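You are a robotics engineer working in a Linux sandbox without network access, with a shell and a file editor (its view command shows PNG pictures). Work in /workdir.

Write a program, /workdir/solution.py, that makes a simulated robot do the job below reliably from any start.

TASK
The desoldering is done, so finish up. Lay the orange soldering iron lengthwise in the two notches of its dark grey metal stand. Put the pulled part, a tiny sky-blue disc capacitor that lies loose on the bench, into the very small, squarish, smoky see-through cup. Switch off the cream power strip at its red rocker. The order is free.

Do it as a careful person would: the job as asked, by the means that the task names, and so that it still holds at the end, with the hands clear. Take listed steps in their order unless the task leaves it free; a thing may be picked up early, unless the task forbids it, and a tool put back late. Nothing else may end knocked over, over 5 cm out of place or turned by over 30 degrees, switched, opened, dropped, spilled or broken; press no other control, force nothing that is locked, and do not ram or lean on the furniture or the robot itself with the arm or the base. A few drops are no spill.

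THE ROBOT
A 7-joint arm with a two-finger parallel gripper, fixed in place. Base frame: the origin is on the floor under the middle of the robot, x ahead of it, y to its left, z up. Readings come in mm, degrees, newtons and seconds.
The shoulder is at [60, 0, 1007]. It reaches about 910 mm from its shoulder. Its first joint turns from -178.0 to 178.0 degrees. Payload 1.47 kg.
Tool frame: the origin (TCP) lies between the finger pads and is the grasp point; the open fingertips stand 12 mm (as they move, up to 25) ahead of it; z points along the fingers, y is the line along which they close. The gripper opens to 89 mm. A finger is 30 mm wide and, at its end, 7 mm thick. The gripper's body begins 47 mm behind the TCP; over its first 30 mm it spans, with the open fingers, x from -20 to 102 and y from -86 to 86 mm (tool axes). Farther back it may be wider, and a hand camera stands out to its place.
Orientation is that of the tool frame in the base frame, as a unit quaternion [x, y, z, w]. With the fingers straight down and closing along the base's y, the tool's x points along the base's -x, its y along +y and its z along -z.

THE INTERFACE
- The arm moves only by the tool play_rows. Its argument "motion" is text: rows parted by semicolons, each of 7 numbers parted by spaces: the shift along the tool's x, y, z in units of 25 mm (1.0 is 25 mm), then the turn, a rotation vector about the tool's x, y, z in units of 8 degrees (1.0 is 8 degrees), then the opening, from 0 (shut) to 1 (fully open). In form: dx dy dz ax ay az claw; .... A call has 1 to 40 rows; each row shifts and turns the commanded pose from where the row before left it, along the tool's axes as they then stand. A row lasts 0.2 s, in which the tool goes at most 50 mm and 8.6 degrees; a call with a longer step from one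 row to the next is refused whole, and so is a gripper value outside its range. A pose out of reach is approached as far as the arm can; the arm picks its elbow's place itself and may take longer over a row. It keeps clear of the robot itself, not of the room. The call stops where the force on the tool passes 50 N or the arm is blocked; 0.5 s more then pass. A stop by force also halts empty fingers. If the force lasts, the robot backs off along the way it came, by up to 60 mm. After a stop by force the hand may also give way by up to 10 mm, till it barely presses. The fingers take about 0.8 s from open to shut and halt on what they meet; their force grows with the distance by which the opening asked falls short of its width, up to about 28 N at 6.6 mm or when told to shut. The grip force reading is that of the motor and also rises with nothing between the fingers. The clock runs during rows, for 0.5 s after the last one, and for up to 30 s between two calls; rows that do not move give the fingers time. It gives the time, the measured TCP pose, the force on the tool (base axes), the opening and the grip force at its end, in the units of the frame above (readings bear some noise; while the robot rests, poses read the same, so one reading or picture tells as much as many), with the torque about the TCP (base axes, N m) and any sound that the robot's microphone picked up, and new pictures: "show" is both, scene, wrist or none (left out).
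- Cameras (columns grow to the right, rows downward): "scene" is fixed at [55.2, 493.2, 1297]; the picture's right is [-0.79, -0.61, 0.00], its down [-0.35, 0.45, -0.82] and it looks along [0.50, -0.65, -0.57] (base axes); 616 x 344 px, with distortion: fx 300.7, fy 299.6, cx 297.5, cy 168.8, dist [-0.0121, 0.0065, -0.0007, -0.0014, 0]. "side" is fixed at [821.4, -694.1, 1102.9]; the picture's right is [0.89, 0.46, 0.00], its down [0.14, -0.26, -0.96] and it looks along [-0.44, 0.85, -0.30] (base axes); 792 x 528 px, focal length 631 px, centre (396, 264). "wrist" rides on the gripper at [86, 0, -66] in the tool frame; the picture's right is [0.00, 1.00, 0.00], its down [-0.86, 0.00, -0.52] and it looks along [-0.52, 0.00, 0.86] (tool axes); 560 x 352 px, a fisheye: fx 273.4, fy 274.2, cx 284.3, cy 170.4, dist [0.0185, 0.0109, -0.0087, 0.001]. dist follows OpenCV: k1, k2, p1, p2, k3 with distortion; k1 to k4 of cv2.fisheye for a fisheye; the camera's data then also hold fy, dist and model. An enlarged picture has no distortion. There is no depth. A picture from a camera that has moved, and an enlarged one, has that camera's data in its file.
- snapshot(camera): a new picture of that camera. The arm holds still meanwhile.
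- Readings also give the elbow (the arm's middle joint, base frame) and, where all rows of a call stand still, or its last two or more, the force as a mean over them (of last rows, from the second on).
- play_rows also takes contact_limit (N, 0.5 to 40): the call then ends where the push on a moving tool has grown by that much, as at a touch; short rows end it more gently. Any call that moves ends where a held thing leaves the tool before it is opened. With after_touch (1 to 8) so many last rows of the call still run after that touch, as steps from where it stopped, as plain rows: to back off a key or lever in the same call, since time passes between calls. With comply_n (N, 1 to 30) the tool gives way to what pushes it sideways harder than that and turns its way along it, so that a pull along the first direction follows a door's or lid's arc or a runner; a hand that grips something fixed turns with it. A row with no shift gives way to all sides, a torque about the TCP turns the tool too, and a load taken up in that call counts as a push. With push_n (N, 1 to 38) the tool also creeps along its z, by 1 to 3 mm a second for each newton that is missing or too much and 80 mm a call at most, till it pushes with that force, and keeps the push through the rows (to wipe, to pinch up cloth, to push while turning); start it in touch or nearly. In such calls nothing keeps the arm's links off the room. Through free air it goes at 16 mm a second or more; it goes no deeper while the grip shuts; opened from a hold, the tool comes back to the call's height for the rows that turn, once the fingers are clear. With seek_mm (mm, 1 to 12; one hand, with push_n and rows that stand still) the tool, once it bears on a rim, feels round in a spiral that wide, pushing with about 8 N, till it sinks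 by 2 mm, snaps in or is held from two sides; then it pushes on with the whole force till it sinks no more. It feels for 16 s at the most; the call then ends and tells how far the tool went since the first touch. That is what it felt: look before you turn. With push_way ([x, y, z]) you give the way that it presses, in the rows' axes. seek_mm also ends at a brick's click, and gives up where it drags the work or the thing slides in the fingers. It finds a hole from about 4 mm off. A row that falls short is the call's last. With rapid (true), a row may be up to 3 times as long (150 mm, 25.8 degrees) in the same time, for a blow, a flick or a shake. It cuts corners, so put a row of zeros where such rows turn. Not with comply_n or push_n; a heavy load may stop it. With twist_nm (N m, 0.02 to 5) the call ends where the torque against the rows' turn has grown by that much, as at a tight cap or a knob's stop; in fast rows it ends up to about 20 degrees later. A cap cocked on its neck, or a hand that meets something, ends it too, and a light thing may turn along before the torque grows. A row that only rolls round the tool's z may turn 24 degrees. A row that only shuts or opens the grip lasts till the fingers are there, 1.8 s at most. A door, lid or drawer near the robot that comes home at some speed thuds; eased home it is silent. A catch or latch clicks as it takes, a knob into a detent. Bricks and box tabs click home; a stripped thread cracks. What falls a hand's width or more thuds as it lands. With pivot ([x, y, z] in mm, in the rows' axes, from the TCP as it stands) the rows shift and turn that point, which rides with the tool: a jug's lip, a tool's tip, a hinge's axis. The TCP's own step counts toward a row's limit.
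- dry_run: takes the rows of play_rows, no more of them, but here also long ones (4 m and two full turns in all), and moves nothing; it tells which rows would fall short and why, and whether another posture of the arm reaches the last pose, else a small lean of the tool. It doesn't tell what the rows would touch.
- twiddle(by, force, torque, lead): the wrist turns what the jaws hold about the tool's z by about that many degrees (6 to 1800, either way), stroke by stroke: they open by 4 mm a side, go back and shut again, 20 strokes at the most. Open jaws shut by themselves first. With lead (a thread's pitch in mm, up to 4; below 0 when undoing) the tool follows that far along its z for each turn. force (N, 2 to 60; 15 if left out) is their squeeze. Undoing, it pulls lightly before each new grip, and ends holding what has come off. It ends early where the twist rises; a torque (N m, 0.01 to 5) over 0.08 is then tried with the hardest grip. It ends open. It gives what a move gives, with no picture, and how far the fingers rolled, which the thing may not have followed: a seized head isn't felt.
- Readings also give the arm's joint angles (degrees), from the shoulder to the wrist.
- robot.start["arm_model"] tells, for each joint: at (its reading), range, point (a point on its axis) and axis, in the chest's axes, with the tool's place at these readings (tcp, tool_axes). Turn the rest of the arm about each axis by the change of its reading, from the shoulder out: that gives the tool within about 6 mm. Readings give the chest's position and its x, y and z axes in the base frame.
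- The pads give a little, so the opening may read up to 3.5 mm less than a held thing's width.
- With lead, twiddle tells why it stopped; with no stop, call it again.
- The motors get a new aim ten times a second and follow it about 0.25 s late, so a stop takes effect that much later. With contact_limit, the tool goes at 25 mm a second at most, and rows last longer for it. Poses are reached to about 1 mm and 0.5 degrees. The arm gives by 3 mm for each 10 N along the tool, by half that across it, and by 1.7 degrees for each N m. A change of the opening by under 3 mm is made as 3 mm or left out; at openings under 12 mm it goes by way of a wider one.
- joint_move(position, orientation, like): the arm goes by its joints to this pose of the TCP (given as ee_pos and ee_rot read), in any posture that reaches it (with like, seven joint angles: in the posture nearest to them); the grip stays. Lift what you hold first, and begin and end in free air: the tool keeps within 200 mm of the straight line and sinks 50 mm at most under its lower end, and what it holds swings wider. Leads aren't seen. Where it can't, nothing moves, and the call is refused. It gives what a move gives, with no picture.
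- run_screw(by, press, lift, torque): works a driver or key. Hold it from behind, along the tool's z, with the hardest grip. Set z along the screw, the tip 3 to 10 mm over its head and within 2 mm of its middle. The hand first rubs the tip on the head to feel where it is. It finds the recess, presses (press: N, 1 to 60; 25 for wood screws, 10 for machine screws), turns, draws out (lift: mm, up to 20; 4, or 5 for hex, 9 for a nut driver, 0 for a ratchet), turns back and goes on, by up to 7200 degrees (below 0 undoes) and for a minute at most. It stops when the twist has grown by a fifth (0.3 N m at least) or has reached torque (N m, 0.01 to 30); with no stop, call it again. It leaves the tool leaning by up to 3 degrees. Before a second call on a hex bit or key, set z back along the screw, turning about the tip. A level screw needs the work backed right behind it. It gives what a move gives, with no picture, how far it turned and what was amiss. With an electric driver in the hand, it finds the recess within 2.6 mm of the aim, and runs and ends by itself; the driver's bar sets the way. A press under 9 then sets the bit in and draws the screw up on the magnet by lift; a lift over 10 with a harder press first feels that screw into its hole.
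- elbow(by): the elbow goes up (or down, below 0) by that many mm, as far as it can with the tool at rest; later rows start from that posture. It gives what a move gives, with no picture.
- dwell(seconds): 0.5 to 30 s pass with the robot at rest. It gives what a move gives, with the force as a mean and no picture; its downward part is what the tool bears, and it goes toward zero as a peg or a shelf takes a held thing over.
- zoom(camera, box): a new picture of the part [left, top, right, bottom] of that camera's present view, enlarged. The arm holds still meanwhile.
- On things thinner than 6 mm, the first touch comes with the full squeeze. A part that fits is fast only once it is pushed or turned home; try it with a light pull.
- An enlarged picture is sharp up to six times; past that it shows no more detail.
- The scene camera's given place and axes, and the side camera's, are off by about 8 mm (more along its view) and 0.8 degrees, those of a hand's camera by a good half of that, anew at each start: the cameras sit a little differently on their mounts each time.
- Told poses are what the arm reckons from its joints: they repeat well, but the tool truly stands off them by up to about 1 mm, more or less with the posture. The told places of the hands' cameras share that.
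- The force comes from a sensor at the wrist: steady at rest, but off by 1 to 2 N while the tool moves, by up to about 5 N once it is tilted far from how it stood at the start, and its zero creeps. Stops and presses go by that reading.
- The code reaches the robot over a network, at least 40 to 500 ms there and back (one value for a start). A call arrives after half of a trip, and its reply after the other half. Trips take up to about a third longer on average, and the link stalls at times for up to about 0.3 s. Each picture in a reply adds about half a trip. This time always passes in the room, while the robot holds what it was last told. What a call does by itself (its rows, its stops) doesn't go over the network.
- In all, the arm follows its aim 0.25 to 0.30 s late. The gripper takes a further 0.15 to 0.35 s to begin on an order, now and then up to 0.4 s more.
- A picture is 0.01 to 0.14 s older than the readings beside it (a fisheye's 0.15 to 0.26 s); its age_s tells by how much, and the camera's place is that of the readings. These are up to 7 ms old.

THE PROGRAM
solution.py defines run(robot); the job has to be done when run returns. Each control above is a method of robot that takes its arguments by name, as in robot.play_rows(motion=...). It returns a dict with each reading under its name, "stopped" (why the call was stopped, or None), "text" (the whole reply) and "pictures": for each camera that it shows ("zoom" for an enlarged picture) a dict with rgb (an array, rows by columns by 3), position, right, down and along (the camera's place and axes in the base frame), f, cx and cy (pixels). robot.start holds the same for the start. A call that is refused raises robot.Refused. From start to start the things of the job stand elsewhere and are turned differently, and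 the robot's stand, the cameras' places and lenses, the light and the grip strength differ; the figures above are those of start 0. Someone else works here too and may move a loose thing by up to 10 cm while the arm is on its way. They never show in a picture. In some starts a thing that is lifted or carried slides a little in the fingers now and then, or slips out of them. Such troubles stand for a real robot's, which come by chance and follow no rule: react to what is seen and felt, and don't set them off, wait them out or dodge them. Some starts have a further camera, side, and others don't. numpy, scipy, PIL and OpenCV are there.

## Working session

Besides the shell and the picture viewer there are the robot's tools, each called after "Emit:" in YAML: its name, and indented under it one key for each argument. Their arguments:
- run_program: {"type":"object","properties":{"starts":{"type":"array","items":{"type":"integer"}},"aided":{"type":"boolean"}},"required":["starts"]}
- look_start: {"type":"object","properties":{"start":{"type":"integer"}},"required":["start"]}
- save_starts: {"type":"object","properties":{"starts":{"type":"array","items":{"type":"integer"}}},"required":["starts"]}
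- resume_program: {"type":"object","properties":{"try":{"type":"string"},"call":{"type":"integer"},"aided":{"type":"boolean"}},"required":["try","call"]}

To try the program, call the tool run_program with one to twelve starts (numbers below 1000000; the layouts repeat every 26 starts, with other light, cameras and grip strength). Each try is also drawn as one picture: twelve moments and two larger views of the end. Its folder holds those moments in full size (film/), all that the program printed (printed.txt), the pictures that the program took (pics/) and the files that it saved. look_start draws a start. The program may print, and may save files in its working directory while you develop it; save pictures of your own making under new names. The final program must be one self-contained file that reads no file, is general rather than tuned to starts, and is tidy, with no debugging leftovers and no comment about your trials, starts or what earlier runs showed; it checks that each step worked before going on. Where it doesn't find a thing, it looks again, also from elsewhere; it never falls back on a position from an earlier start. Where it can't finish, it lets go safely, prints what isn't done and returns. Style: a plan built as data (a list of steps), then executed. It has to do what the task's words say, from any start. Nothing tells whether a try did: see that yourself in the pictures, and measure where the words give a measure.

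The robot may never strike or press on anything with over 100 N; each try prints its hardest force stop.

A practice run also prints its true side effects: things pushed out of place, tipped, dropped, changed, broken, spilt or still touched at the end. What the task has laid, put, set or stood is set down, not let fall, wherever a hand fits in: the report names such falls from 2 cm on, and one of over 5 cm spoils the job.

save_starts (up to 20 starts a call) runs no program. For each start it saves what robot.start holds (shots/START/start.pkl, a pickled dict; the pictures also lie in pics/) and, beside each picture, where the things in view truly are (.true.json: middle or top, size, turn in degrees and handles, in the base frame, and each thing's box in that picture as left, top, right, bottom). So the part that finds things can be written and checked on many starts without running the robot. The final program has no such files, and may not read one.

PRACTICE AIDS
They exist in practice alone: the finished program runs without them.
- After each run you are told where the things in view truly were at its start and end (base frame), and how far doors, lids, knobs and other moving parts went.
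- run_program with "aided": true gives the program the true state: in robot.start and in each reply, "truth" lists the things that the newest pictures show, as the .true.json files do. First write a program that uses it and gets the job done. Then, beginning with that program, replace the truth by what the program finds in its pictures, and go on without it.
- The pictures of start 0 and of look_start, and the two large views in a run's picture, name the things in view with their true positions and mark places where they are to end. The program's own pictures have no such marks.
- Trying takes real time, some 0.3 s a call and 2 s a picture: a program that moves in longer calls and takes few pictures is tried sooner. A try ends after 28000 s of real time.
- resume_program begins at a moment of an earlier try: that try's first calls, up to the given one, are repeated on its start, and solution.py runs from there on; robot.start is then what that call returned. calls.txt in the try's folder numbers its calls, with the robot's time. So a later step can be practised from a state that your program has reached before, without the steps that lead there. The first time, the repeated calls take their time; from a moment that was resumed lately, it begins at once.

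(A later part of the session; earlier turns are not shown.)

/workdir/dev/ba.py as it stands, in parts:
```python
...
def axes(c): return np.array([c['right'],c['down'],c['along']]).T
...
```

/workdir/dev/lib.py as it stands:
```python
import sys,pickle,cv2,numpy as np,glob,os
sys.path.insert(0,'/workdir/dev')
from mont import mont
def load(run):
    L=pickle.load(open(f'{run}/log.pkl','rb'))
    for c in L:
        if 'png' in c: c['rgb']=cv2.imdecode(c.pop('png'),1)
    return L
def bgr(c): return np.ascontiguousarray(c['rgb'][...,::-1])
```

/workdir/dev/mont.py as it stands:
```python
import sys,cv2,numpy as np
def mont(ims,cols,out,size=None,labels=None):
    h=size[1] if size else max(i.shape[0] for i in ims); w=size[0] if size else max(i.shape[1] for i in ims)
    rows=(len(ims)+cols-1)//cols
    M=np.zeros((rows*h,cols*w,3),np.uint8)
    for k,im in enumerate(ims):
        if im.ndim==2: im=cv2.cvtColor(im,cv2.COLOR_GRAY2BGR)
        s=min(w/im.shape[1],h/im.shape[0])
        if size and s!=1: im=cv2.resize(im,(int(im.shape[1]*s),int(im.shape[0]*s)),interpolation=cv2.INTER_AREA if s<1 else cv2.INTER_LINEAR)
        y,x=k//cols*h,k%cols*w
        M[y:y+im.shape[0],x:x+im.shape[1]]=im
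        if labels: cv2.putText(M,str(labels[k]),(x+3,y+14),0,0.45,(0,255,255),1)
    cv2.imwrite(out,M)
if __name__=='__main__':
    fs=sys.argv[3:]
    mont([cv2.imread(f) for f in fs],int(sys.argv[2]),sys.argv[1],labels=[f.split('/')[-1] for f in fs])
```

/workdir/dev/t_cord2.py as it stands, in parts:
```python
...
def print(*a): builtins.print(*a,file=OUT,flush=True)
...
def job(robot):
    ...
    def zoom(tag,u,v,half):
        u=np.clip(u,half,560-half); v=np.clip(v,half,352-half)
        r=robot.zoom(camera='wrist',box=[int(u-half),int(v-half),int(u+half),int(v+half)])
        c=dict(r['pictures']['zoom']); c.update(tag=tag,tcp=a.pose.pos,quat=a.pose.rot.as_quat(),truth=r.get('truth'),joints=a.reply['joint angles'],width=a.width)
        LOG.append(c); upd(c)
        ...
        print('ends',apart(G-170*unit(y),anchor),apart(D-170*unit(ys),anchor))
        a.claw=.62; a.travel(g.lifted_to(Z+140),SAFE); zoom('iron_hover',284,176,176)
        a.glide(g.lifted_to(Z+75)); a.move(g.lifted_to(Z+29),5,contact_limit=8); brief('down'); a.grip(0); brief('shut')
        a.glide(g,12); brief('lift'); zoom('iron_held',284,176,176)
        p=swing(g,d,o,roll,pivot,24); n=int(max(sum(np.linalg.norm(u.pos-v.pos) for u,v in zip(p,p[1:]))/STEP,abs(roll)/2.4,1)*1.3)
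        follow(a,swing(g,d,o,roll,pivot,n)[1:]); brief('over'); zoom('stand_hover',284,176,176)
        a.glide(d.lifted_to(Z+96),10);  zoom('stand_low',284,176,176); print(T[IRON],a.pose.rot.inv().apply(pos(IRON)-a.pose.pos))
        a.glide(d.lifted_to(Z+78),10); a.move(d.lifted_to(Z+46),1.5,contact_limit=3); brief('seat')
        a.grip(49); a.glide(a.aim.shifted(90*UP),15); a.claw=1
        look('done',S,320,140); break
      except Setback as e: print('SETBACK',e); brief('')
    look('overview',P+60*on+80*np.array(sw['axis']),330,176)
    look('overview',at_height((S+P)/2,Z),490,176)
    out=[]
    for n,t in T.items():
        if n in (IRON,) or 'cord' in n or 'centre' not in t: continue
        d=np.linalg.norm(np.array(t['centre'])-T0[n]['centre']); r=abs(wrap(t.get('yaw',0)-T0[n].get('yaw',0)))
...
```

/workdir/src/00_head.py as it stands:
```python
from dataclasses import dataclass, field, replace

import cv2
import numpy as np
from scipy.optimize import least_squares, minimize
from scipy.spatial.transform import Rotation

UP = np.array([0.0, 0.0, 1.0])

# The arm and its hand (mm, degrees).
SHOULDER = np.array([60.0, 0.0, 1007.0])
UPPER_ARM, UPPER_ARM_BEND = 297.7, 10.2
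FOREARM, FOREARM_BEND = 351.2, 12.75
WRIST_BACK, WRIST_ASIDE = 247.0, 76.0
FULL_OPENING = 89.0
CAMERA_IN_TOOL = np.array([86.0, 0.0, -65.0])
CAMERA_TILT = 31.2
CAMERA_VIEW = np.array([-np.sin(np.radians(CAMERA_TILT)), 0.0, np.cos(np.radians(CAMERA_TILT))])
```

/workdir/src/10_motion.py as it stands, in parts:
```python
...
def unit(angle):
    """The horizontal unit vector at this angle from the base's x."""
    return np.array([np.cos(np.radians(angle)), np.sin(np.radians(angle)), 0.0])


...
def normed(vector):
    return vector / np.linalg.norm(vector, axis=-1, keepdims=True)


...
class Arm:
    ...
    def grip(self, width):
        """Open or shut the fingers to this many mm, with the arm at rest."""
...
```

```bash
cd /workdir && python3 - <<'E'
s=open('dev/t_cord2.py').read()
s=s.replace("        a.grip(49); a.glide","""        for w in (30,33,36,39):
            a.grip(w); zoom('opening',284,176,176); print('OPEN',a.width,T[IRON]['tilt'],T[IRON]['centre'])
        a.grip(49); a.glide""")
open('dev/t_cord2.py','w').write(s)
E
cat src/00_head.py src/10_motion.py dev/t_cord2.py | sed 's/ZZZ/110/' > solution.py
```

```text
(no output)
```

Emit:
run_program:
  starts: [18,8,34]
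  aided: true

```text
start 18: the program ran to its end; ended at 73 s after 39 calls; force stops 0; side effects: none; picture: runs/018_start18/film.png
truly, at the start (base frame, mm): orange soldering iron middle [580.0, 289.0, 736.0], turned 85.0 degrees; iron rest top [446.0, 415.0, 752.0], turned -39.0 degrees; sky blue disc capacitor middle [642.0, -9.0, 722.0], turned -96.0 degrees; small clear cup middle [505.0, -89.0, 730.0], turned -71.0 degrees; red strip switch middle [768.0, 147.0, 751.0], turned to 12.0 degrees (shut -12.0, open 12.0); soldering iron rest middle [453.0, 425.0, 753.0], turned -39.0 degrees
truly, at the end (base frame, mm): orange soldering iron middle [446.0, 412.0, 768.0], turned -128.0 degrees; iron rest top [447.0, 414.0, 752.0], turned -38.0 degrees; sky blue disc capacitor middle [642.0, -9.0, 722.0], turned -96.0 degrees; small clear cup middle [505.0, -89.0, 730.0], turned -71.0 degrees; red strip switch middle [768.0, 147.0, 751.0], turned to 12.0 degrees (shut -12.0, open 12.0); soldering iron cord middle [677.0, 170.0, 739.0]; black remote control middle [674.0, 210.0, 729.0], turned -14.0 degrees; cut-off white plug middle [716.0, 326.0, 727.0], turned -124.0 degrees; black iron plug middle [778.0, 188.0, 743.0], turned -96.0 degrees; soldering iron rest middle [455.0, 423.0, 753.0], turned -38.0 degrees
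truly, parts that move: red strip switch turns from -12 (shut) to 12 (open) degrees: 12 at the start, 12 to 12 on the way, 12 at the end

start 8: the program ran to its end; ended at 65 s after 39 calls; force stops 0; side effects: none; picture: runs/018_start8/film.png
truly, at the start (base frame, mm): orange soldering iron middle [564.0, 348.0, 736.0], turned 88.0 degrees; iron rest top [465.0, 298.0, 752.0], turned -12.0 degrees; sky blue disc capacitor middle [641.0, 15.0, 722.0], turned -93.0 degrees; small clear cup middle [514.0, 65.0, 730.0], turned -125.0 degrees; red strip switch middle [758.0, 177.0, 751.0], turned to 12.0 degrees (shut -12.0, open 12.0); small flux brush middle [619.0, -119.0, 724.0], turned -91.0 degrees; flux tin lid middle [673.0, -121.0, 739.0], turned -93.0 degrees; tin of flux paste middle [673.0, -121.0, 730.0], turned -93.0 degrees
truly, at the end (base frame, mm): orange soldering iron middle [465.0, 301.0, 768.0], turned -101.0 degrees; iron rest top [465.0, 298.0, 752.0], turned -12.0 degrees; sky blue disc capacitor middle [641.0, 15.0, 722.0], turned -93.0 degrees; small clear cup middle [514.0, 65.0, 730.0], turned -125.0 degrees; red strip switch middle [758.0, 177.0, 751.0], turned to 12.0 degrees (shut -12.0, open 12.0); black remote control middle [661.0, 235.0, 729.0], turned -11.0 degrees; black iron plug middle [766.0, 218.0, 743.0], turned -93.0 degrees; soldering iron rest middle [467.0, 310.0, 753.0], turned -12.0 degrees; soldering iron cord middle [758.0, 202.0, 745.0]; cut-off white plug middle [696.0, 353.0, 727.0], turned -121.0 degrees
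truly, parts that move: red strip switch turns from -12 (shut) to 12 (open) degrees: 12 at the start, 12 to 12 on the way, 12 at the end

start 34: the program ran to its end; ended at 81 s after 49 calls; force stops 0; side effects: none; picture: runs/018_start34/film.png
truly, at the start (base frame, mm): orange soldering iron middle [564.0, 348.0, 736.0], turned 88.0 degrees; iron rest top [465.0, 298.0, 752.0], turned -12.0 degrees; sky blue disc capacitor middle [641.0, 15.0, 722.0], turned -93.0 degrees; small clear cup middle [514.0, 65.0, 730.0], turned -125.0 degrees; red strip switch middle [758.0, 177.0, 751.0], turned to 12.0 degrees (shut -12.0, open 12.0); small flux brush middle [619.0, -119.0, 724.0], turned -91.0 degrees; flux tin lid middle [673.0, -121.0, 739.0], turned -93.0 degrees; tin of flux paste middle [673.0, -121.0, 730.0], turned -93.0 degrees; black remote control middle [661.0, 235.0, 729.0], turned -11.0 degrees; soldering iron rest middle [467.0, 310.0, 753.0], turned -12.0 degrees; block battery middle [706.0, -234.0, 744.0], turned -83.0 degrees; blue solder sucker middle [629.0, -273.0, 730.0], turned -93.0 degrees; black iron plug middle [766.0, 218.0, 743.0], turned -93.0 degrees
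truly, at the end (base frame, mm): orange soldering iron middle [465.0, 301.0, 768.0], turned -101.0 degrees; iron rest top [464.0, 298.0, 752.0], turned -12.0 degrees; sky blue disc capacitor middle [641.0, 15.0, 722.0], turned -93.0 degrees; small clear cup middle [514.0, 65.0, 730.0], turned -125.0 degrees; red strip switch middle [758.0, 177.0, 751.0], turned to 12.0 degrees (shut -12.0, open 12.0); black remote control middle [661.0, 235.0, 729.0], turned -11.0 degrees; black iron plug middle [766.0, 218.0, 743.0], turned -93.0 degrees; soldering iron rest middle [467.0, 310.0, 753.0], turned -12.0 degrees; soldering iron cord middle [758.0, 201.0, 745.0]; cut-off white plug middle [696.0, 353.0, 727.0], turned -121.0 degrees
truly, parts that move: red strip switch turns from -12 (shut) to 12 (open) degrees: 12 at the start, 12 to 12 on the way, 12 at the end
```

```bash
cd /workdir && for r in runs/018*; do echo $r; grep -E "^(OPEN|seat|SHIFTS|SETB|Trace|.*Error)" $r/log.txt | cut -c1-130; done; python3 -c "
import pickle
T=pickle.load(open('dev/layouts.pkl','rb'))[8]
for n in ['iron rest','soldering iron rest','orange soldering iron','small clear cup','soldering iron cord']: print(T[n])"
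```

```text
runs/018_start18
seat 52.9 [435.9, 397.5, 782.1] F [-0.5, -0.5, -1.9] w 26.7 J [67, 31, -22, 110, 17, 42, 164]
OPEN 30.0 12 [446.0, 412.0, 768.0]
OPEN 32.7 13 [446.0, 412.0, 768.0]
OPEN 36.0 13 [446.0, 412.0, 768.0]
OPEN 38.9 13 [446.0, 412.0, 768.0]
SHIFTS [] iron [-1.0, -2.0, 16.0] 0.0 13
runs/018_start34
SETBACK stopped in row 7: the held thing left the tool; the commanded pose is now the measured one
seat 62.0 [459.7, 280.3, 794.4] F [0.3, -0.2, 0.6] w 27.1 J [52, 20, -17, 124, 9, 37, 130]
OPEN 30.0 90 [465.0, 301.0, 768.0]
OPEN 33.3 90 [465.0, 301.0, 768.0]
OPEN 36.0 90 [465.0, 301.0, 768.0]
OPEN 39.3 90 [465.0, 301.0, 768.0]
SHIFTS [] iron [1.0, 3.0, 16.0] 1.0 90
runs/018_start8
seat 46.7 [460.8, 279.1, 782.4] F [-0.1, -0.1, -0.1] w 27.2 J [52, 21, -17, 124, 10, 36, 129]
OPEN 30.4 17 [465.0, 299.0, 769.0]
OPEN 33.1 45 [465.0, 300.0, 770.0]
OPEN 36.4 90 [465.0, 301.0, 768.0]
OPEN 39.2 90 [465.0, 301.0, 768.0]
SHIFTS [] iron [0.0, 3.0, 16.0] 1.0 90
{'name': 'iron rest', 'top': [465.0, 298.0, 752.0], 'size': [52.0, 300.0], 'yaw': -12.0}
{'name': 'soldering iron rest', 'centre': [467.0, 310.0, 753.0], 'size': [70.0, 200.0, 67.0], 'yaw': -12.0, 'tilt': 0, 'foot_top_z': [720.0, 787.0]}
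{'name': 'orange soldering iron', 'centre': [564.0, 348.0, 736.0], 'size': [287.0, 39.0, 37.0], 'yaw': 88.0, 'tilt': 3, 'foot_top_z': [712.0, 761.0]}
{'name': 'small clear cup', 'centre': [514.0, 65.0, 730.0], 'size': [32.0, 32.0, 20.0], 'yaw': -125.0, 'tilt': 0, 'foot_top_z': [720.0, 740.0]}
{'name': 'soldering iron cord', 'centre': [802.0, 307.0, 729.0], 'corners': [[963.0, 206.0, 723.0], [586.0, 518.0, 725.0], [568.0, 489.0, 730.0], [915.0, 160.0, 723.0]], 'top_z': 757.0}
```

```bash
cd /workdir/dev && cat > mkdata.py <<'E'
from lib import *
D={}
for r in sorted(glob.glob('../runs/009*')+glob.glob('../runs/010*')+glob.glob('../runs/008*')):
    D[int(r.split('start')[1])]=load(r)
pickle.dump(D,open('/tmp/data.pkl','wb'))
print(sorted(D))
for n in range(40):
    s=pickle.load(open(f'../shots/{n}/start.pkl','rb'))
    if n<3 or abs(s['chest position'][2]-1007)>1 or np.abs(s['chest position'][:2]).max()>1: print(n,s['chest position'],s['ee_pos'],s['arm_model']['point'][0])
E
python3 mkdata.py; cat > v2.py <<'E'
from lib import *
D=pickle.load(open('/tmp/data.pkl','rb'))
tag=sys.argv[1]; k=int(sys.argv[2]); crop=int(sys.argv[3]); S=int(sys.argv[4])
ims=[];lab=[]
for n in sorted(D)[:24]:
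    cs=[c for c in D[n] if c['tag']==tag]
    if len(cs)>k: ims.append(bgr(cs[k])[crop:560-crop,crop:560-crop]); lab.append(n)
mont(ims,6,'m.png',(S,S),lab)
E
python3 v2.py stand 1 40 300; cp m.png m2.png; python3 v2.py cup 0 215 260
```

```text
[1, 2, 4, 6, 7, 8, 9, 10, 11, 12, 13, 14, 15, 16, 17, 18, 19, 20, 21, 22, 23, 24, 25, 26, 29, 31]
0 [0.1, -0.1, 1007.1] [251.5, -260.3, 1056.5] [60.0, 0.0, 0.0]
1 [0.0, -0.0, 1007.1] [423.2, -97.9, 1048.0] [60.0, 0.0, 0.0]
2 [0.0, 0.0, 1007.0] [414.9, 255.8, 1084.0] [60.0, 0.0, 0.0]
```

View /workdir/dev/m2.png

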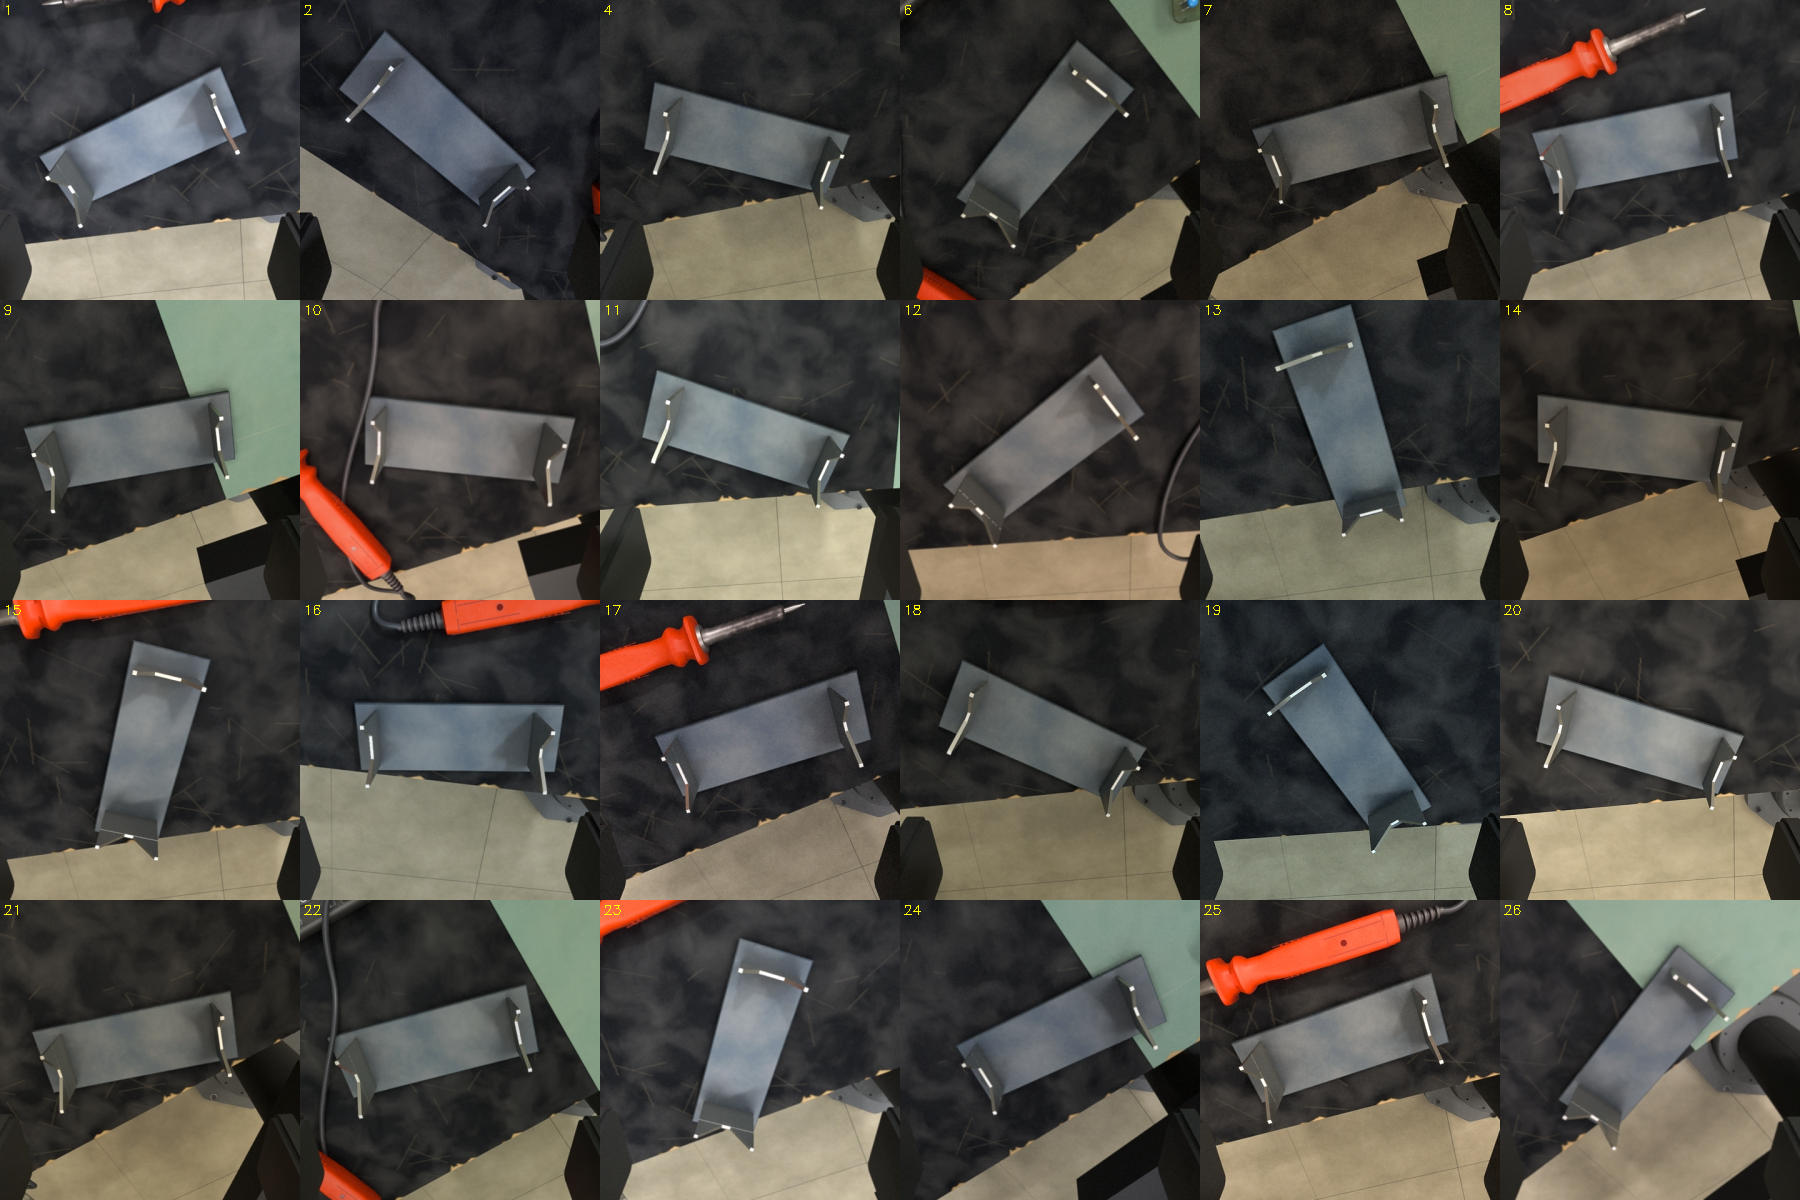

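View /workdir/dev/m.png

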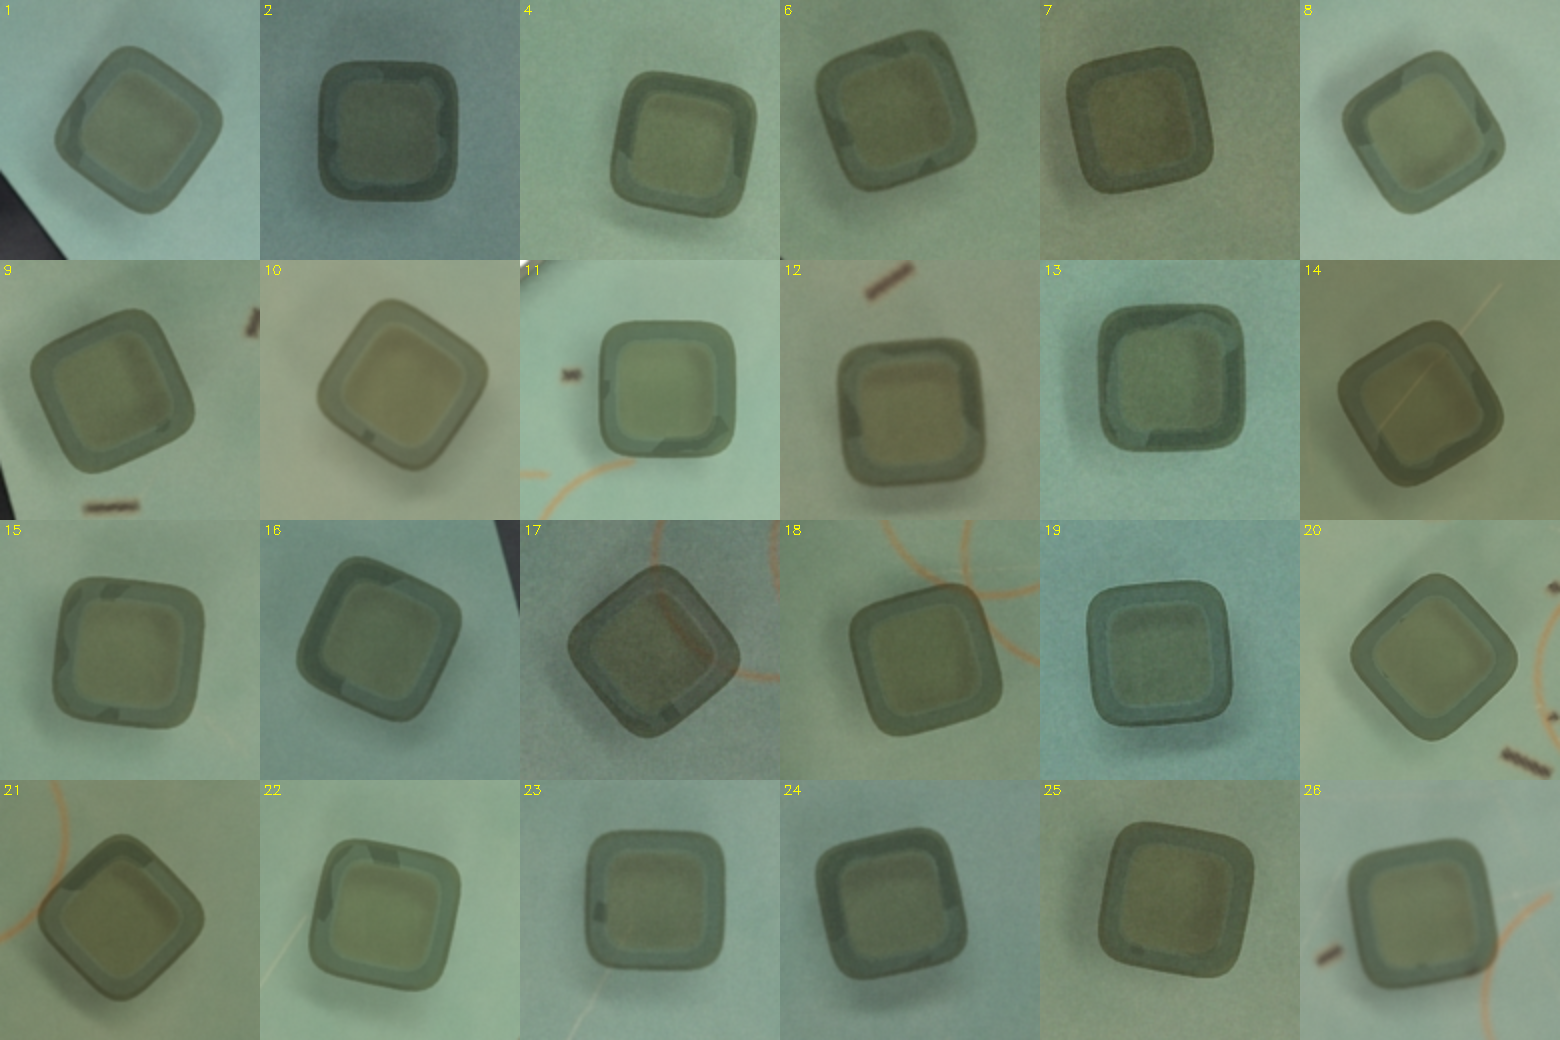

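```bash
cd /workdir/dev && cat > v3.py <<'E'
from lib import *
D=pickle.load(open('/tmp/data.pkl','rb'))
def proj(c,P):
    d=np.array(P)-c['position']; return np.array([c['cx']+c['f']*(d@c['right'])/(d@c['along']),c['cy']+c['f']*(d@c['down'])/(d@c['along'])])
def crop(c,name,h):
    t=[t for t in c['truth'] if t['name']==name]
    if not t: return np.zeros((10,10,3),np.uint8)
    u,v=proj(c,t[0]['centre']); return cv2.getRectSubPix(bgr(c),(2*h,2*h),(float(u),float(v)))
ims=[];lab=[]
ns=[1,2,7,10,12,14,17,19,21,26]
for tag,k,name,h in [('cap_far',0,'sky blue disc capacitor',35),('cap',0,'sky blue disc capacitor',90),('cap_held',0,'sky blue disc capacitor',180),('cup_hover',0,'small clear cup',200),('cup_full',0,'small clear cup',120),('switch',0,'red strip switch',120),('switch_off',1,'red strip switch',120)]:
    for n in ns:
        c=[c for c in D[n] if c['tag']==tag][k]; ims.append(crop(c,name,h)); lab.append(f'{n} {tag}')
mont(ims,10,'m.png',(180,180),lab)
E
python3 v3.py
```

```text
(no output)
```

View /workdir/dev/m.png

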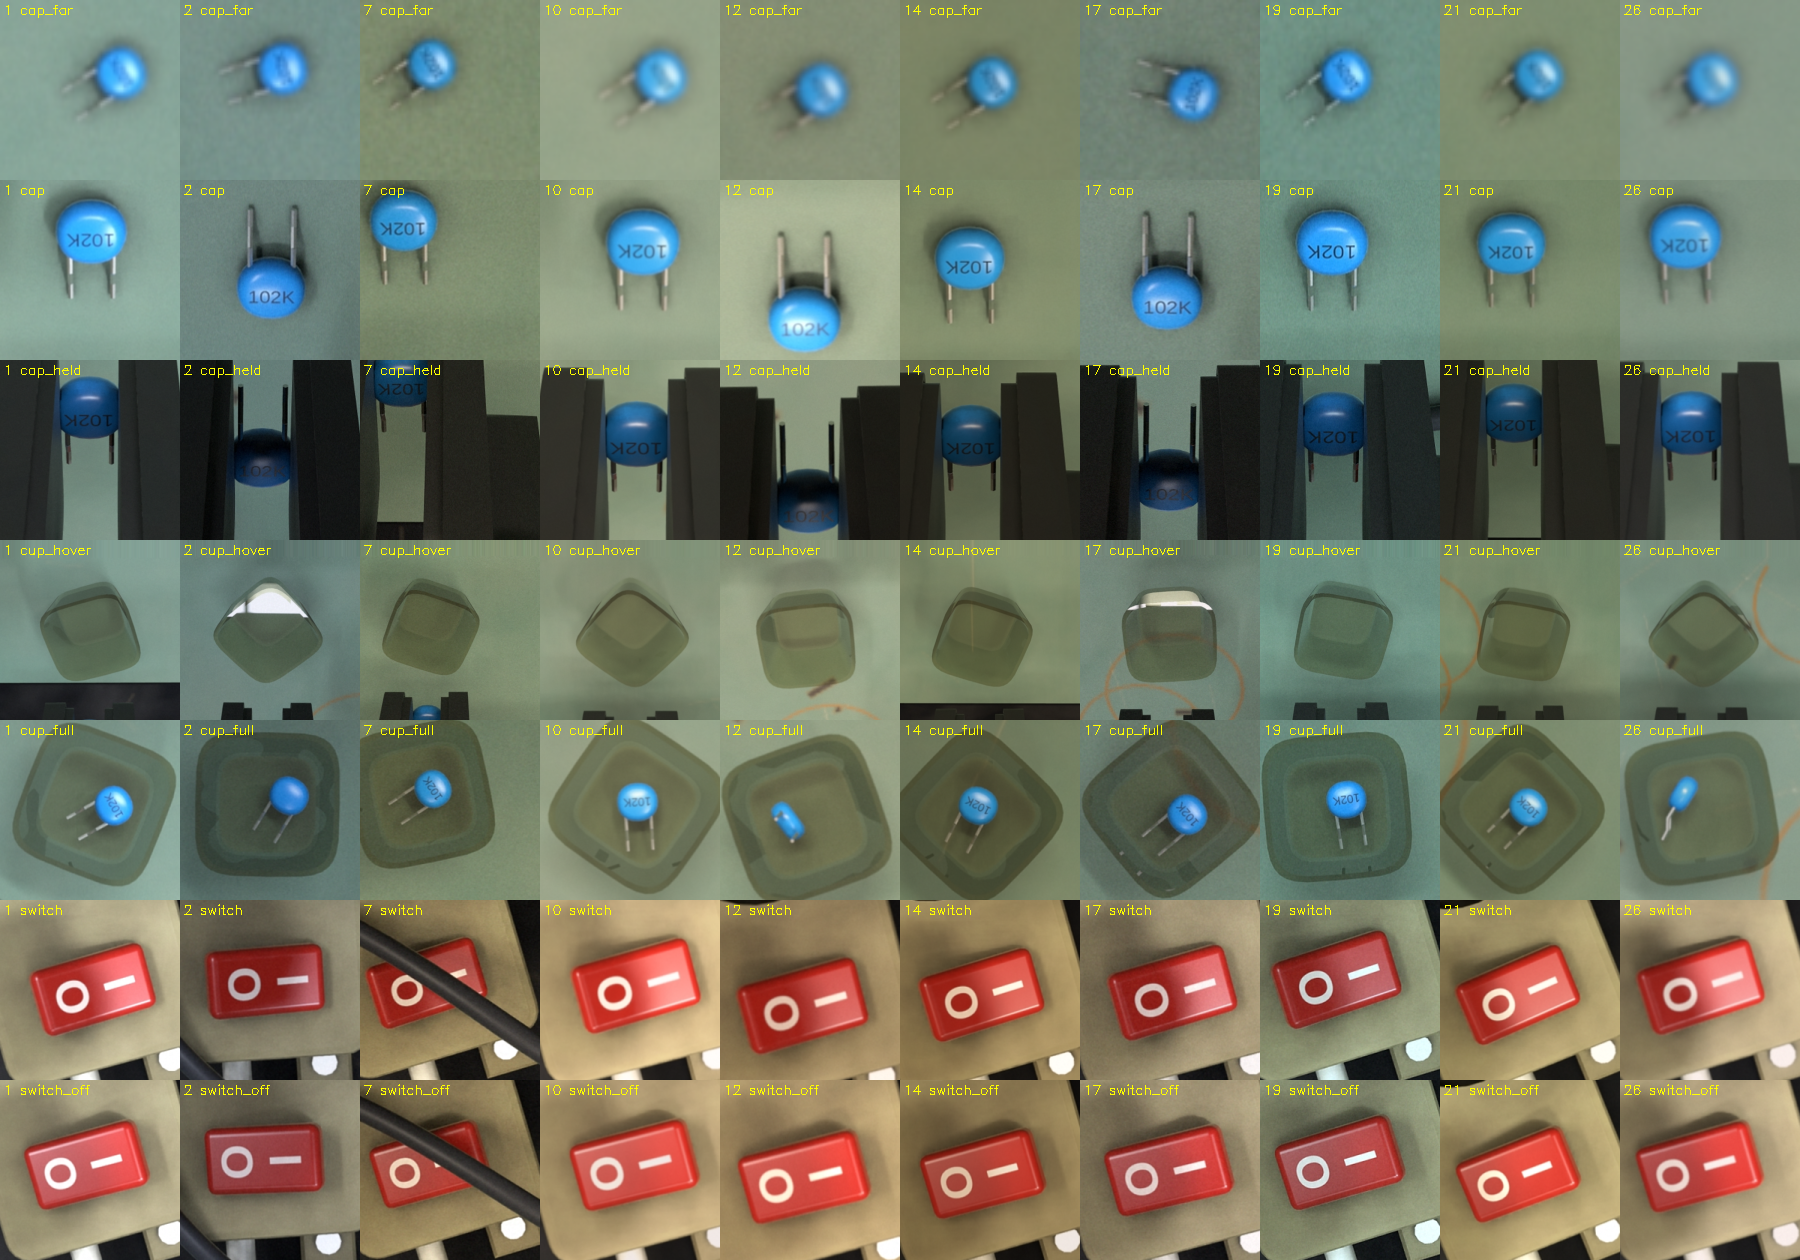

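```bash
cd /workdir && cat > src/20_camera.py <<'E'

# ------------------------------------------------------------------ camera

class Picture:
    """An enlarged picture of the hand camera; mount corrects the camera's told
    place (mm) and axes (degrees), along and about its right, down and along."""

    def __init__(self, data, mount=np.zeros(6)):
        self.data = data
        self.rgb = np.ascontiguousarray(data["rgb"])
        told = np.array([data["right"], data["down"], data["along"]], float).T
        self.eye = np.array(data["position"], float) + told @ mount[:3]
        self.axes = told @ Rotation.from_rotvec(mount[3:], degrees=True).as_matrix()
        self.focal = float(data["f"])
        self.middle = np.array([data["cx"], data["cy"]], float) - 0.5

    def project(self, points):
        local = (points - self.eye) @ self.axes
        return self.middle + self.focal * local[..., :2] / np.maximum(local[..., 2:], 1.0)

    def rays(self, pixels):
        flat = (np.asarray(pixels, float) - self.middle) / self.focal
        return normed(np.concatenate([flat, np.ones_like(flat[..., :1])], -1) @ self.axes.T)

    def on_level(self, pixels, z):
        """Where the rays through pixels meet the level z."""
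        rays = self.rays(pixels)
        return self.eye + rays * (z - self.eye[2]) / np.minimum(rays[..., 2:], -0.05)

    def grain(self, point):
        """The size of a pixel at a point, in mm."""
        return float((point - self.eye) @ self.axes[:, 2]) / self.focal

    def shows(self, points, margin=3):
        pixels = self.project(points)
        size = np.array(self.rgb.shape[1::-1])
        return bool(np.all((pixels > margin) & (pixels < size - 1 - margin)))

    def plan_view(self, centre, reach, cell):
        """The level of centre redrawn as a map with x by column and y by row,
        and the place of each of its cells."""
        ticks = np.arange(-reach, reach + cell / 2, cell)
        places = centre + np.dstack([*np.meshgrid(ticks, ticks), np.zeros((len(ticks),) * 2)])
        image = blurred(self.rgb.astype(np.float32), max(0.5, 0.5 * cell / self.grain(centre)))
        pixels = self.project(places).astype(np.float32)
        return cv2.remap(image, pixels, None, cv2.INTER_LINEAR, borderMode=cv2.BORDER_REPLICATE), places


def blurred(image, sigma):
    return cv2.GaussianBlur(image, (0, 0), sigma)


def crossing(first, second, pixels):
    """For matched pixels of two pictures: by how much their rays miss each other
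    (mm), the height at which they cross, and the sine of their angle."""
    a, b = first.rays(pixels[0]), second.rays(pixels[1])
    between = second.eye - first.eye
    normal = np.cross(a, b)
    sine = np.maximum(np.linalg.norm(normal, axis=1), 1e-4)
    depth = np.sum(np.cross(between, b) * normal, 1) / sine ** 2
    spread = np.hypot(*(np.linalg.norm(np.cross(between, ray), axis=1) for ray in (a, b)))
    return 500.0 * (normal @ between) / spread, first.eye[2] + depth * a[:, 2], sine


def match_pictures(pictures):
    """Pixels that show the same spot, for each pair of pictures that overlap."""
    sift = cv2.SIFT_create(1500, contrastThreshold=0.012)
    greys = [np.sqrt(cv2.cvtColor(p.rgb, cv2.COLOR_RGB2GRAY) * 255.0).astype(np.uint8) for p in pictures]
    spots = [sift.detectAndCompute(grey, None) for grey in greys]
    pairs = []
    for i, j in combinations(range(len(pictures)), 2):
        if min(len(spots[i][0]), len(spots[j][0])) < 20:
            continue
        ranked = cv2.BFMatcher().knnMatch(spots[i][1], spots[j][1], k=2)
        pixels = np.array([[spots[i][0][best.queryIdx].pt, spots[j][0][best.trainIdx].pt]
                           for best, rival in ranked if best.distance < 0.7 * rival.distance])
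        if len(pixels) < 8:
            continue
        pixels = pixels.swapaxes(0, 1) - 0.25
        miss, _, sine = crossing(pictures[i], pictures[j], pixels)
        sound = (np.abs(miss) < 18) & (sine > 0.1) & (np.linalg.norm(pixels[0] - pixels[1], axis=1) > 3)
        if sound.sum() >= 8:
            pairs.append((i, j, pixels[:, sound][:, :150]))
    return pairs


def calibrate(pictures):
    """The camera's mount and the bench's height that make overlapping pictures
    agree, or None if they share too little."""
    pairs = match_pictures(pictures)
    if len(pairs) < 4:
        return None

    def crossings(mount):
        mounted = [Picture(p.data, mount) for p in pictures]
        return [crossing(mounted[i], mounted[j], pixels) for i, j, pixels in pairs]

    def misfit(guess, tolerance, flat):
        parts = [guess[:3] / [3, 3, 4], guess[3:6] / 0.3]
        for miss, height, sine in crossings(guess[:6]):
            for error in (miss, flat * (height - guess[6]) * sine):
                soft = np.sign(error) * tolerance * np.sqrt(np.log1p((error / tolerance) ** 2))
                parts.append(soft / np.sqrt(1 + len(error) / 5))
        return np.concatenate(parts)

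    guess = least_squares(misfit, np.zeros(7), args=(4.0, 0.0), max_nfev=20).x
    heights = np.concatenate([height for _, height, _ in crossings(guess[:6])])
    heights = heights[(heights > SHOULDER[2] - 600) & (heights < SHOULDER[2])]
    guess[6] = max(heights, key=lambda z: np.sum(np.abs(heights - z) < 4))
    guess = least_squares(misfit, guess, args=(1.2, 1.0), max_nfev=25).x
    return guess[:6], float(guess[6])
E
sed -i 's/^from dataclasses import dataclass, field, replace/from dataclasses import dataclass, field, replace\nfrom itertools import combinations, product/' src/00_head.py
cat > dev/P.py <<'E'
import glob as _g
for _f in sorted(_g.glob('/workdir/src/[0-3]*.py')): exec(compile(open(_f).read(),_f,'exec'))
from lib import *
import time
def truth(c,name):
    t=[t for t in c['truth'] or [] if t['name']==name]; return t[0] if t else None
CAP,CUP,IRON,REST,SW,STAND='sky blue disc capacitor','small clear cup','orange soldering iron','iron rest','red strip switch','soldering iron rest'
np.set_printoptions(precision=2,suppress=True,linewidth=200)
E
cd dev; nproc; cat > e_cal.py <<'E'
from P import *
from multiprocessing import Pool
D=pickle.load(open('/tmp/data.pkl','rb'))
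def capxy(p):
    im=p.rgb.astype(float); m=((im[...,2]-im[...,0])/(im[...,2]+im[...,0]+10)>.35).astype(np.uint8)
    n,lab,st,cen=cv2.connectedComponentsWithStats(m); k=1+np.argmin(np.hypot(*(cen[1:]-280).T)+1000*(st[1:,4]<30)); 
    v,u=np.nonzero(lab==k); return p.on_level([(u.min()+u.max())/2,(v.min()+v.max())/2],722)
def job(n):
    cv2.setNumThreads(1)
    L=D[n]; out=[]
    seen=set(); first=[]
    for c in L:
        if c['tag']=='iron_hover': break
        first.append(c)
    for tags in (('survey',),('survey','switch_far','cup','cap_far','stand','iron')):
        t=time.time(); m,b=calibrate([Picture(c) for c in first if c['tag'] in tags]); e=[]
        for tag in ('cap_far','cap'):
            c=[c for c in L if c['tag']==tag][0]; T=truth(c,CAP); P=np.array(T['centre'])+3.5*unit(T['yaw'])
            e.append((capxy(Picture(c,m))-P)[:2])
        out.append((m,b,np.concatenate(e),time.time()-t))
    return n,out
if __name__=='__main__':
    print(D[1][0]['cx'],D[1][0]['cy'],D[1][0]['f'])
    R=Pool(4).map(job,sorted(D))
    for n,out in R: print(n,' | '.join(f'{m} {b:.1f} {e}' for m,b,e,t in out),round(out[1][3]))
    for k in (0,1): print(np.sqrt(np.mean([o[k][2]**2 for n,o in R],0)),np.mean([o[k][2] for n,o in R],0),np.std([o[k][1] for n,o in R]))
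    pickle.dump({n:o[1][0] for n,o in R},open('/tmp/mounts.pkl','wb'))
E
python3 e_cal.py
```

```text
2
280.5 267.6 314.2
1 [-0.67  0.43  0.13 -0.05 -0.55  0.05] 716.0 [ 0.66  0.24  2.02 -1.66] | [ 1.84  1.09 -1.59  0.09 -0.77 -0.02] 717.6 [ 0.03 -0.99  0.17 -1.44] 8
2 [ 2.17  0.31  0.02 -0.27  0.02 -0.18] 718.1 [ 0.67 -1.56  2.49 -0.74] | [ 0.62 -0.13 -1.86 -0.22 -0.   -0.39] 719.4 [ 1.78 -0.16  0.87 -0.17] 7
4 [-3.24  0.44 -0.03 -0.02 -0.57  0.27] 715.1 [-2.64  0.05  0.75 -3.8 ] | [-4.45 -2.49 -5.5   0.16 -0.57  0.15] 715.5 [ 1.36 -0.03 -0.59  0.09] 8
6 [-1.14  0.44  0.   -0.23  0.24  0.09] 719.4 [ 3.92  0.39  2.56 -1.82] | [ 1.36  2.41  3.91 -0.37  0.36  0.59] 718.8 [-0.19 -0.55 -0.48  0.88] 8
7 [ 3.02  0.35 -0.02 -0.19  0.13 -0.25] 708.1 [ 2.23  1.54  3.   -2.73] | [ 2.8  -0.6  -2.1  -0.28  0.26 -0.01] 710.1 [ 2.49  0.87  2.94 -3.66] 8
8 [ 0.37  0.39 -0.03  0.21  0.29 -0.03] 711.1 [ 0.59 -0.48 -1.31  0.51] | [ 1.67  1.77 -5.56  0.32  0.18 -0.05] 717.3 [-0.41 -0.79 -0.49 -0.87] 8
9 [ 1.76  0.35  0.04 -0.06  0.39 -0.14] 721.4 [ 0.33  0.52 -0.17 -0.25] | [2.   0.65 1.46 0.07 0.4  0.05] 719.5 [ 0.6   0.12  0.1  -0.09] 7
10 [-0.87  0.31  0.08 -0.24 -0.68  0.07] 724.1 [-0.42  1.8   0.92  0.52] | [ 1.53  0.16  4.69 -0.29 -0.8   0.13] 719.9 [-1.38  0.35 -1.17  0.51] 6
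11 [-2.68  0.56 -0.02  0.25 -0.03  0.23] 708.3 [ 2.69 -2.61  1.04  4.26] | [-5.44  3.61 -6.78  0.33 -0.02 -0.04] 718.5 [ 0.67  0.32 -0.98  0.78] 6
12 [-1.66  0.35 -0.01  0.14  0.22  0.14] 727.7 [-0.65  1.82 -2.18 -4.39] | [1.87 0.46 2.88 0.26 0.16 0.36] 724.0 [-2.09 -1.06  1.18 -4.31] 6
13 [ 1.85  0.4  -0.   -0.06 -0.23 -0.15] 729.1 [ 2.38 -3.45  0.12  2.1 ] | [ 2.97  3.28 10.22  0.03 -0.39 -0.32] 721.3 [ 0.06 -2.35  0.65 -1.01] 8
14 [ 0.37  0.3  -0.22  0.08 -0.1  -0.02] 717.6 [0.85 2.48 2.62 1.87] | [ 2.48 -0.6  -4.38  0.1  -0.19  0.06] 721.0 [0.87 0.56 0.82 0.71] 7
15 [ 1.2   0.35  0.05  0.3  -0.17 -0.1 ] 729.1 [ 1.14  0.51 -2.13  2.04] | [ 3.12  1.88  8.13  0.49 -0.2   0.08] 720.7 [ 0.12 -0.95 -0.18  1.06] 8
16 [ 1.57  0.34 -0.03 -0.18  0.14 -0.13] 718.5 [ 2.75  0.73 -1.62  0.7 ] | [ 2.83  0.96 -0.2  -0.48  0.2   0.05] 721.7 [ 0.16 -0.07 -0.16 -1.03] 8
17 [-0.49  0.27  0.05 -0.18 -0.19  0.05] 724.9 [-1.49 -0.06 -1.39 -1.93] | [ 1.77  0.19  2.4  -0.13 -0.25  0.2 ] 721.9 [-0.64 -1.79  0.69 -1.62] 8
18 [-2.73  0.41  0.03  0.03 -0.15  0.21] 714.8 [-0.44  1.24 -0.51 -1.26] | [-3.43 -0.49 -2.14  0.06 -0.23 -0.02] 716.2 [ 1.03  1.6  -1.27 -0.06] 8
19 [ 0.37  0.52  0.07  0.16  0.27 -0.03] 723.2 [ 1.38  0.99  1.11 -0.52] | [2.08 3.34 1.95 0.59 0.17 0.03] 719.4 [ 0.22  0.4  -0.28  1.39] 9
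20 [-0.43  0.19 -0.1  -0.22  0.1   0.04] 714.3 [-2.1  -0.54 -0.71 -3.23] | [-0.9  -2.86 -0.88 -0.32  0.04 -0.12] 713.2 [-0.18  1.21 -1.52 -0.04] 6
21 [ 0.92  0.32  0.02 -0.13  0.14 -0.08] 714.6 [-0.52 -0.64  0.47  1.  ] | [ 1.74 -1.23 -6.13 -0.1   0.12 -0.04] 718.8 [ 1.37 -0.98  1.55 -0.86] 7
22 [ 1.32  0.42  0.1   0.09 -0.09 -0.11] 716.7 [ 1.02  1.78 -0.93  0.46] | [ 3.04  0.65  0.67 -0.12 -0.2  -0.06] 718.8 [ 0.04  0.33  0.45 -0.54] 8
23 [ 0.58  0.35 -0.01 -0.17 -0.29 -0.05] 715.3 [ 2.11 -1.09 -0.06 -2.14] | [ 0.46  3.48 -2.6  -0.19 -0.3  -0.06] 720.8 [-0.34  0.96  0.43  1.34] 9
24 [ 1.36  0.36  0.02 -0.1   0.05 -0.11] 716.6 [ 4.1   0.62  2.34 -2.84] | [ 4.14  1.27 -1.4  -0.11  0.03  0.17] 719.4 [ 1.62 -0.8  -0.25 -1.52] 7
25 [ 0.12  0.35  0.01 -0.26 -0.01 -0.01] 726.7 [ 1.46 -1.48 -0.55 -1.2 ] | [-0.53  1.45  4.99 -0.35  0.02 -0.05] 723.3 [ 0.13 -0.45 -0.    0.5 ] 8
26 [ 1.98  0.27  0.1  -0.02 -0.11 -0.17] 720.2 [ 0.23  1.17  1.39 -1.29] | [ 2.16 -1.67  3.37 -0.08 -0.11 -0.15] 715.6 [ 1.45  0.05  0.92 -3.2 ] 7
29 [-0.89  0.45  0.   -0.2  -0.1   0.07] 740.7 [-0.44  1.69  0.53  1.06] | [ 0.4   2.81  1.17  0.18 -0.15  0.11] 729.1 [-1.24  0.95 -0.8   2.39] 5
31 [-0.13  0.32  0.1   0.03  0.2   0.01] 725.0 [ 2.28  1.62  3.1  -0.18] | [ 4.31  1.04  9.78 -0.07 -0.1   0.06] 717.9 [-0.55 -0.   -0.51  1.45] 3
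[1.87 1.45 1.66 2.09] [ 0.85  0.28  0.5  -0.59] 7.123417744292334
[1.06 0.92 0.97 1.62] [ 0.27 -0.13  0.08 -0.36] 3.5551277217795367
```

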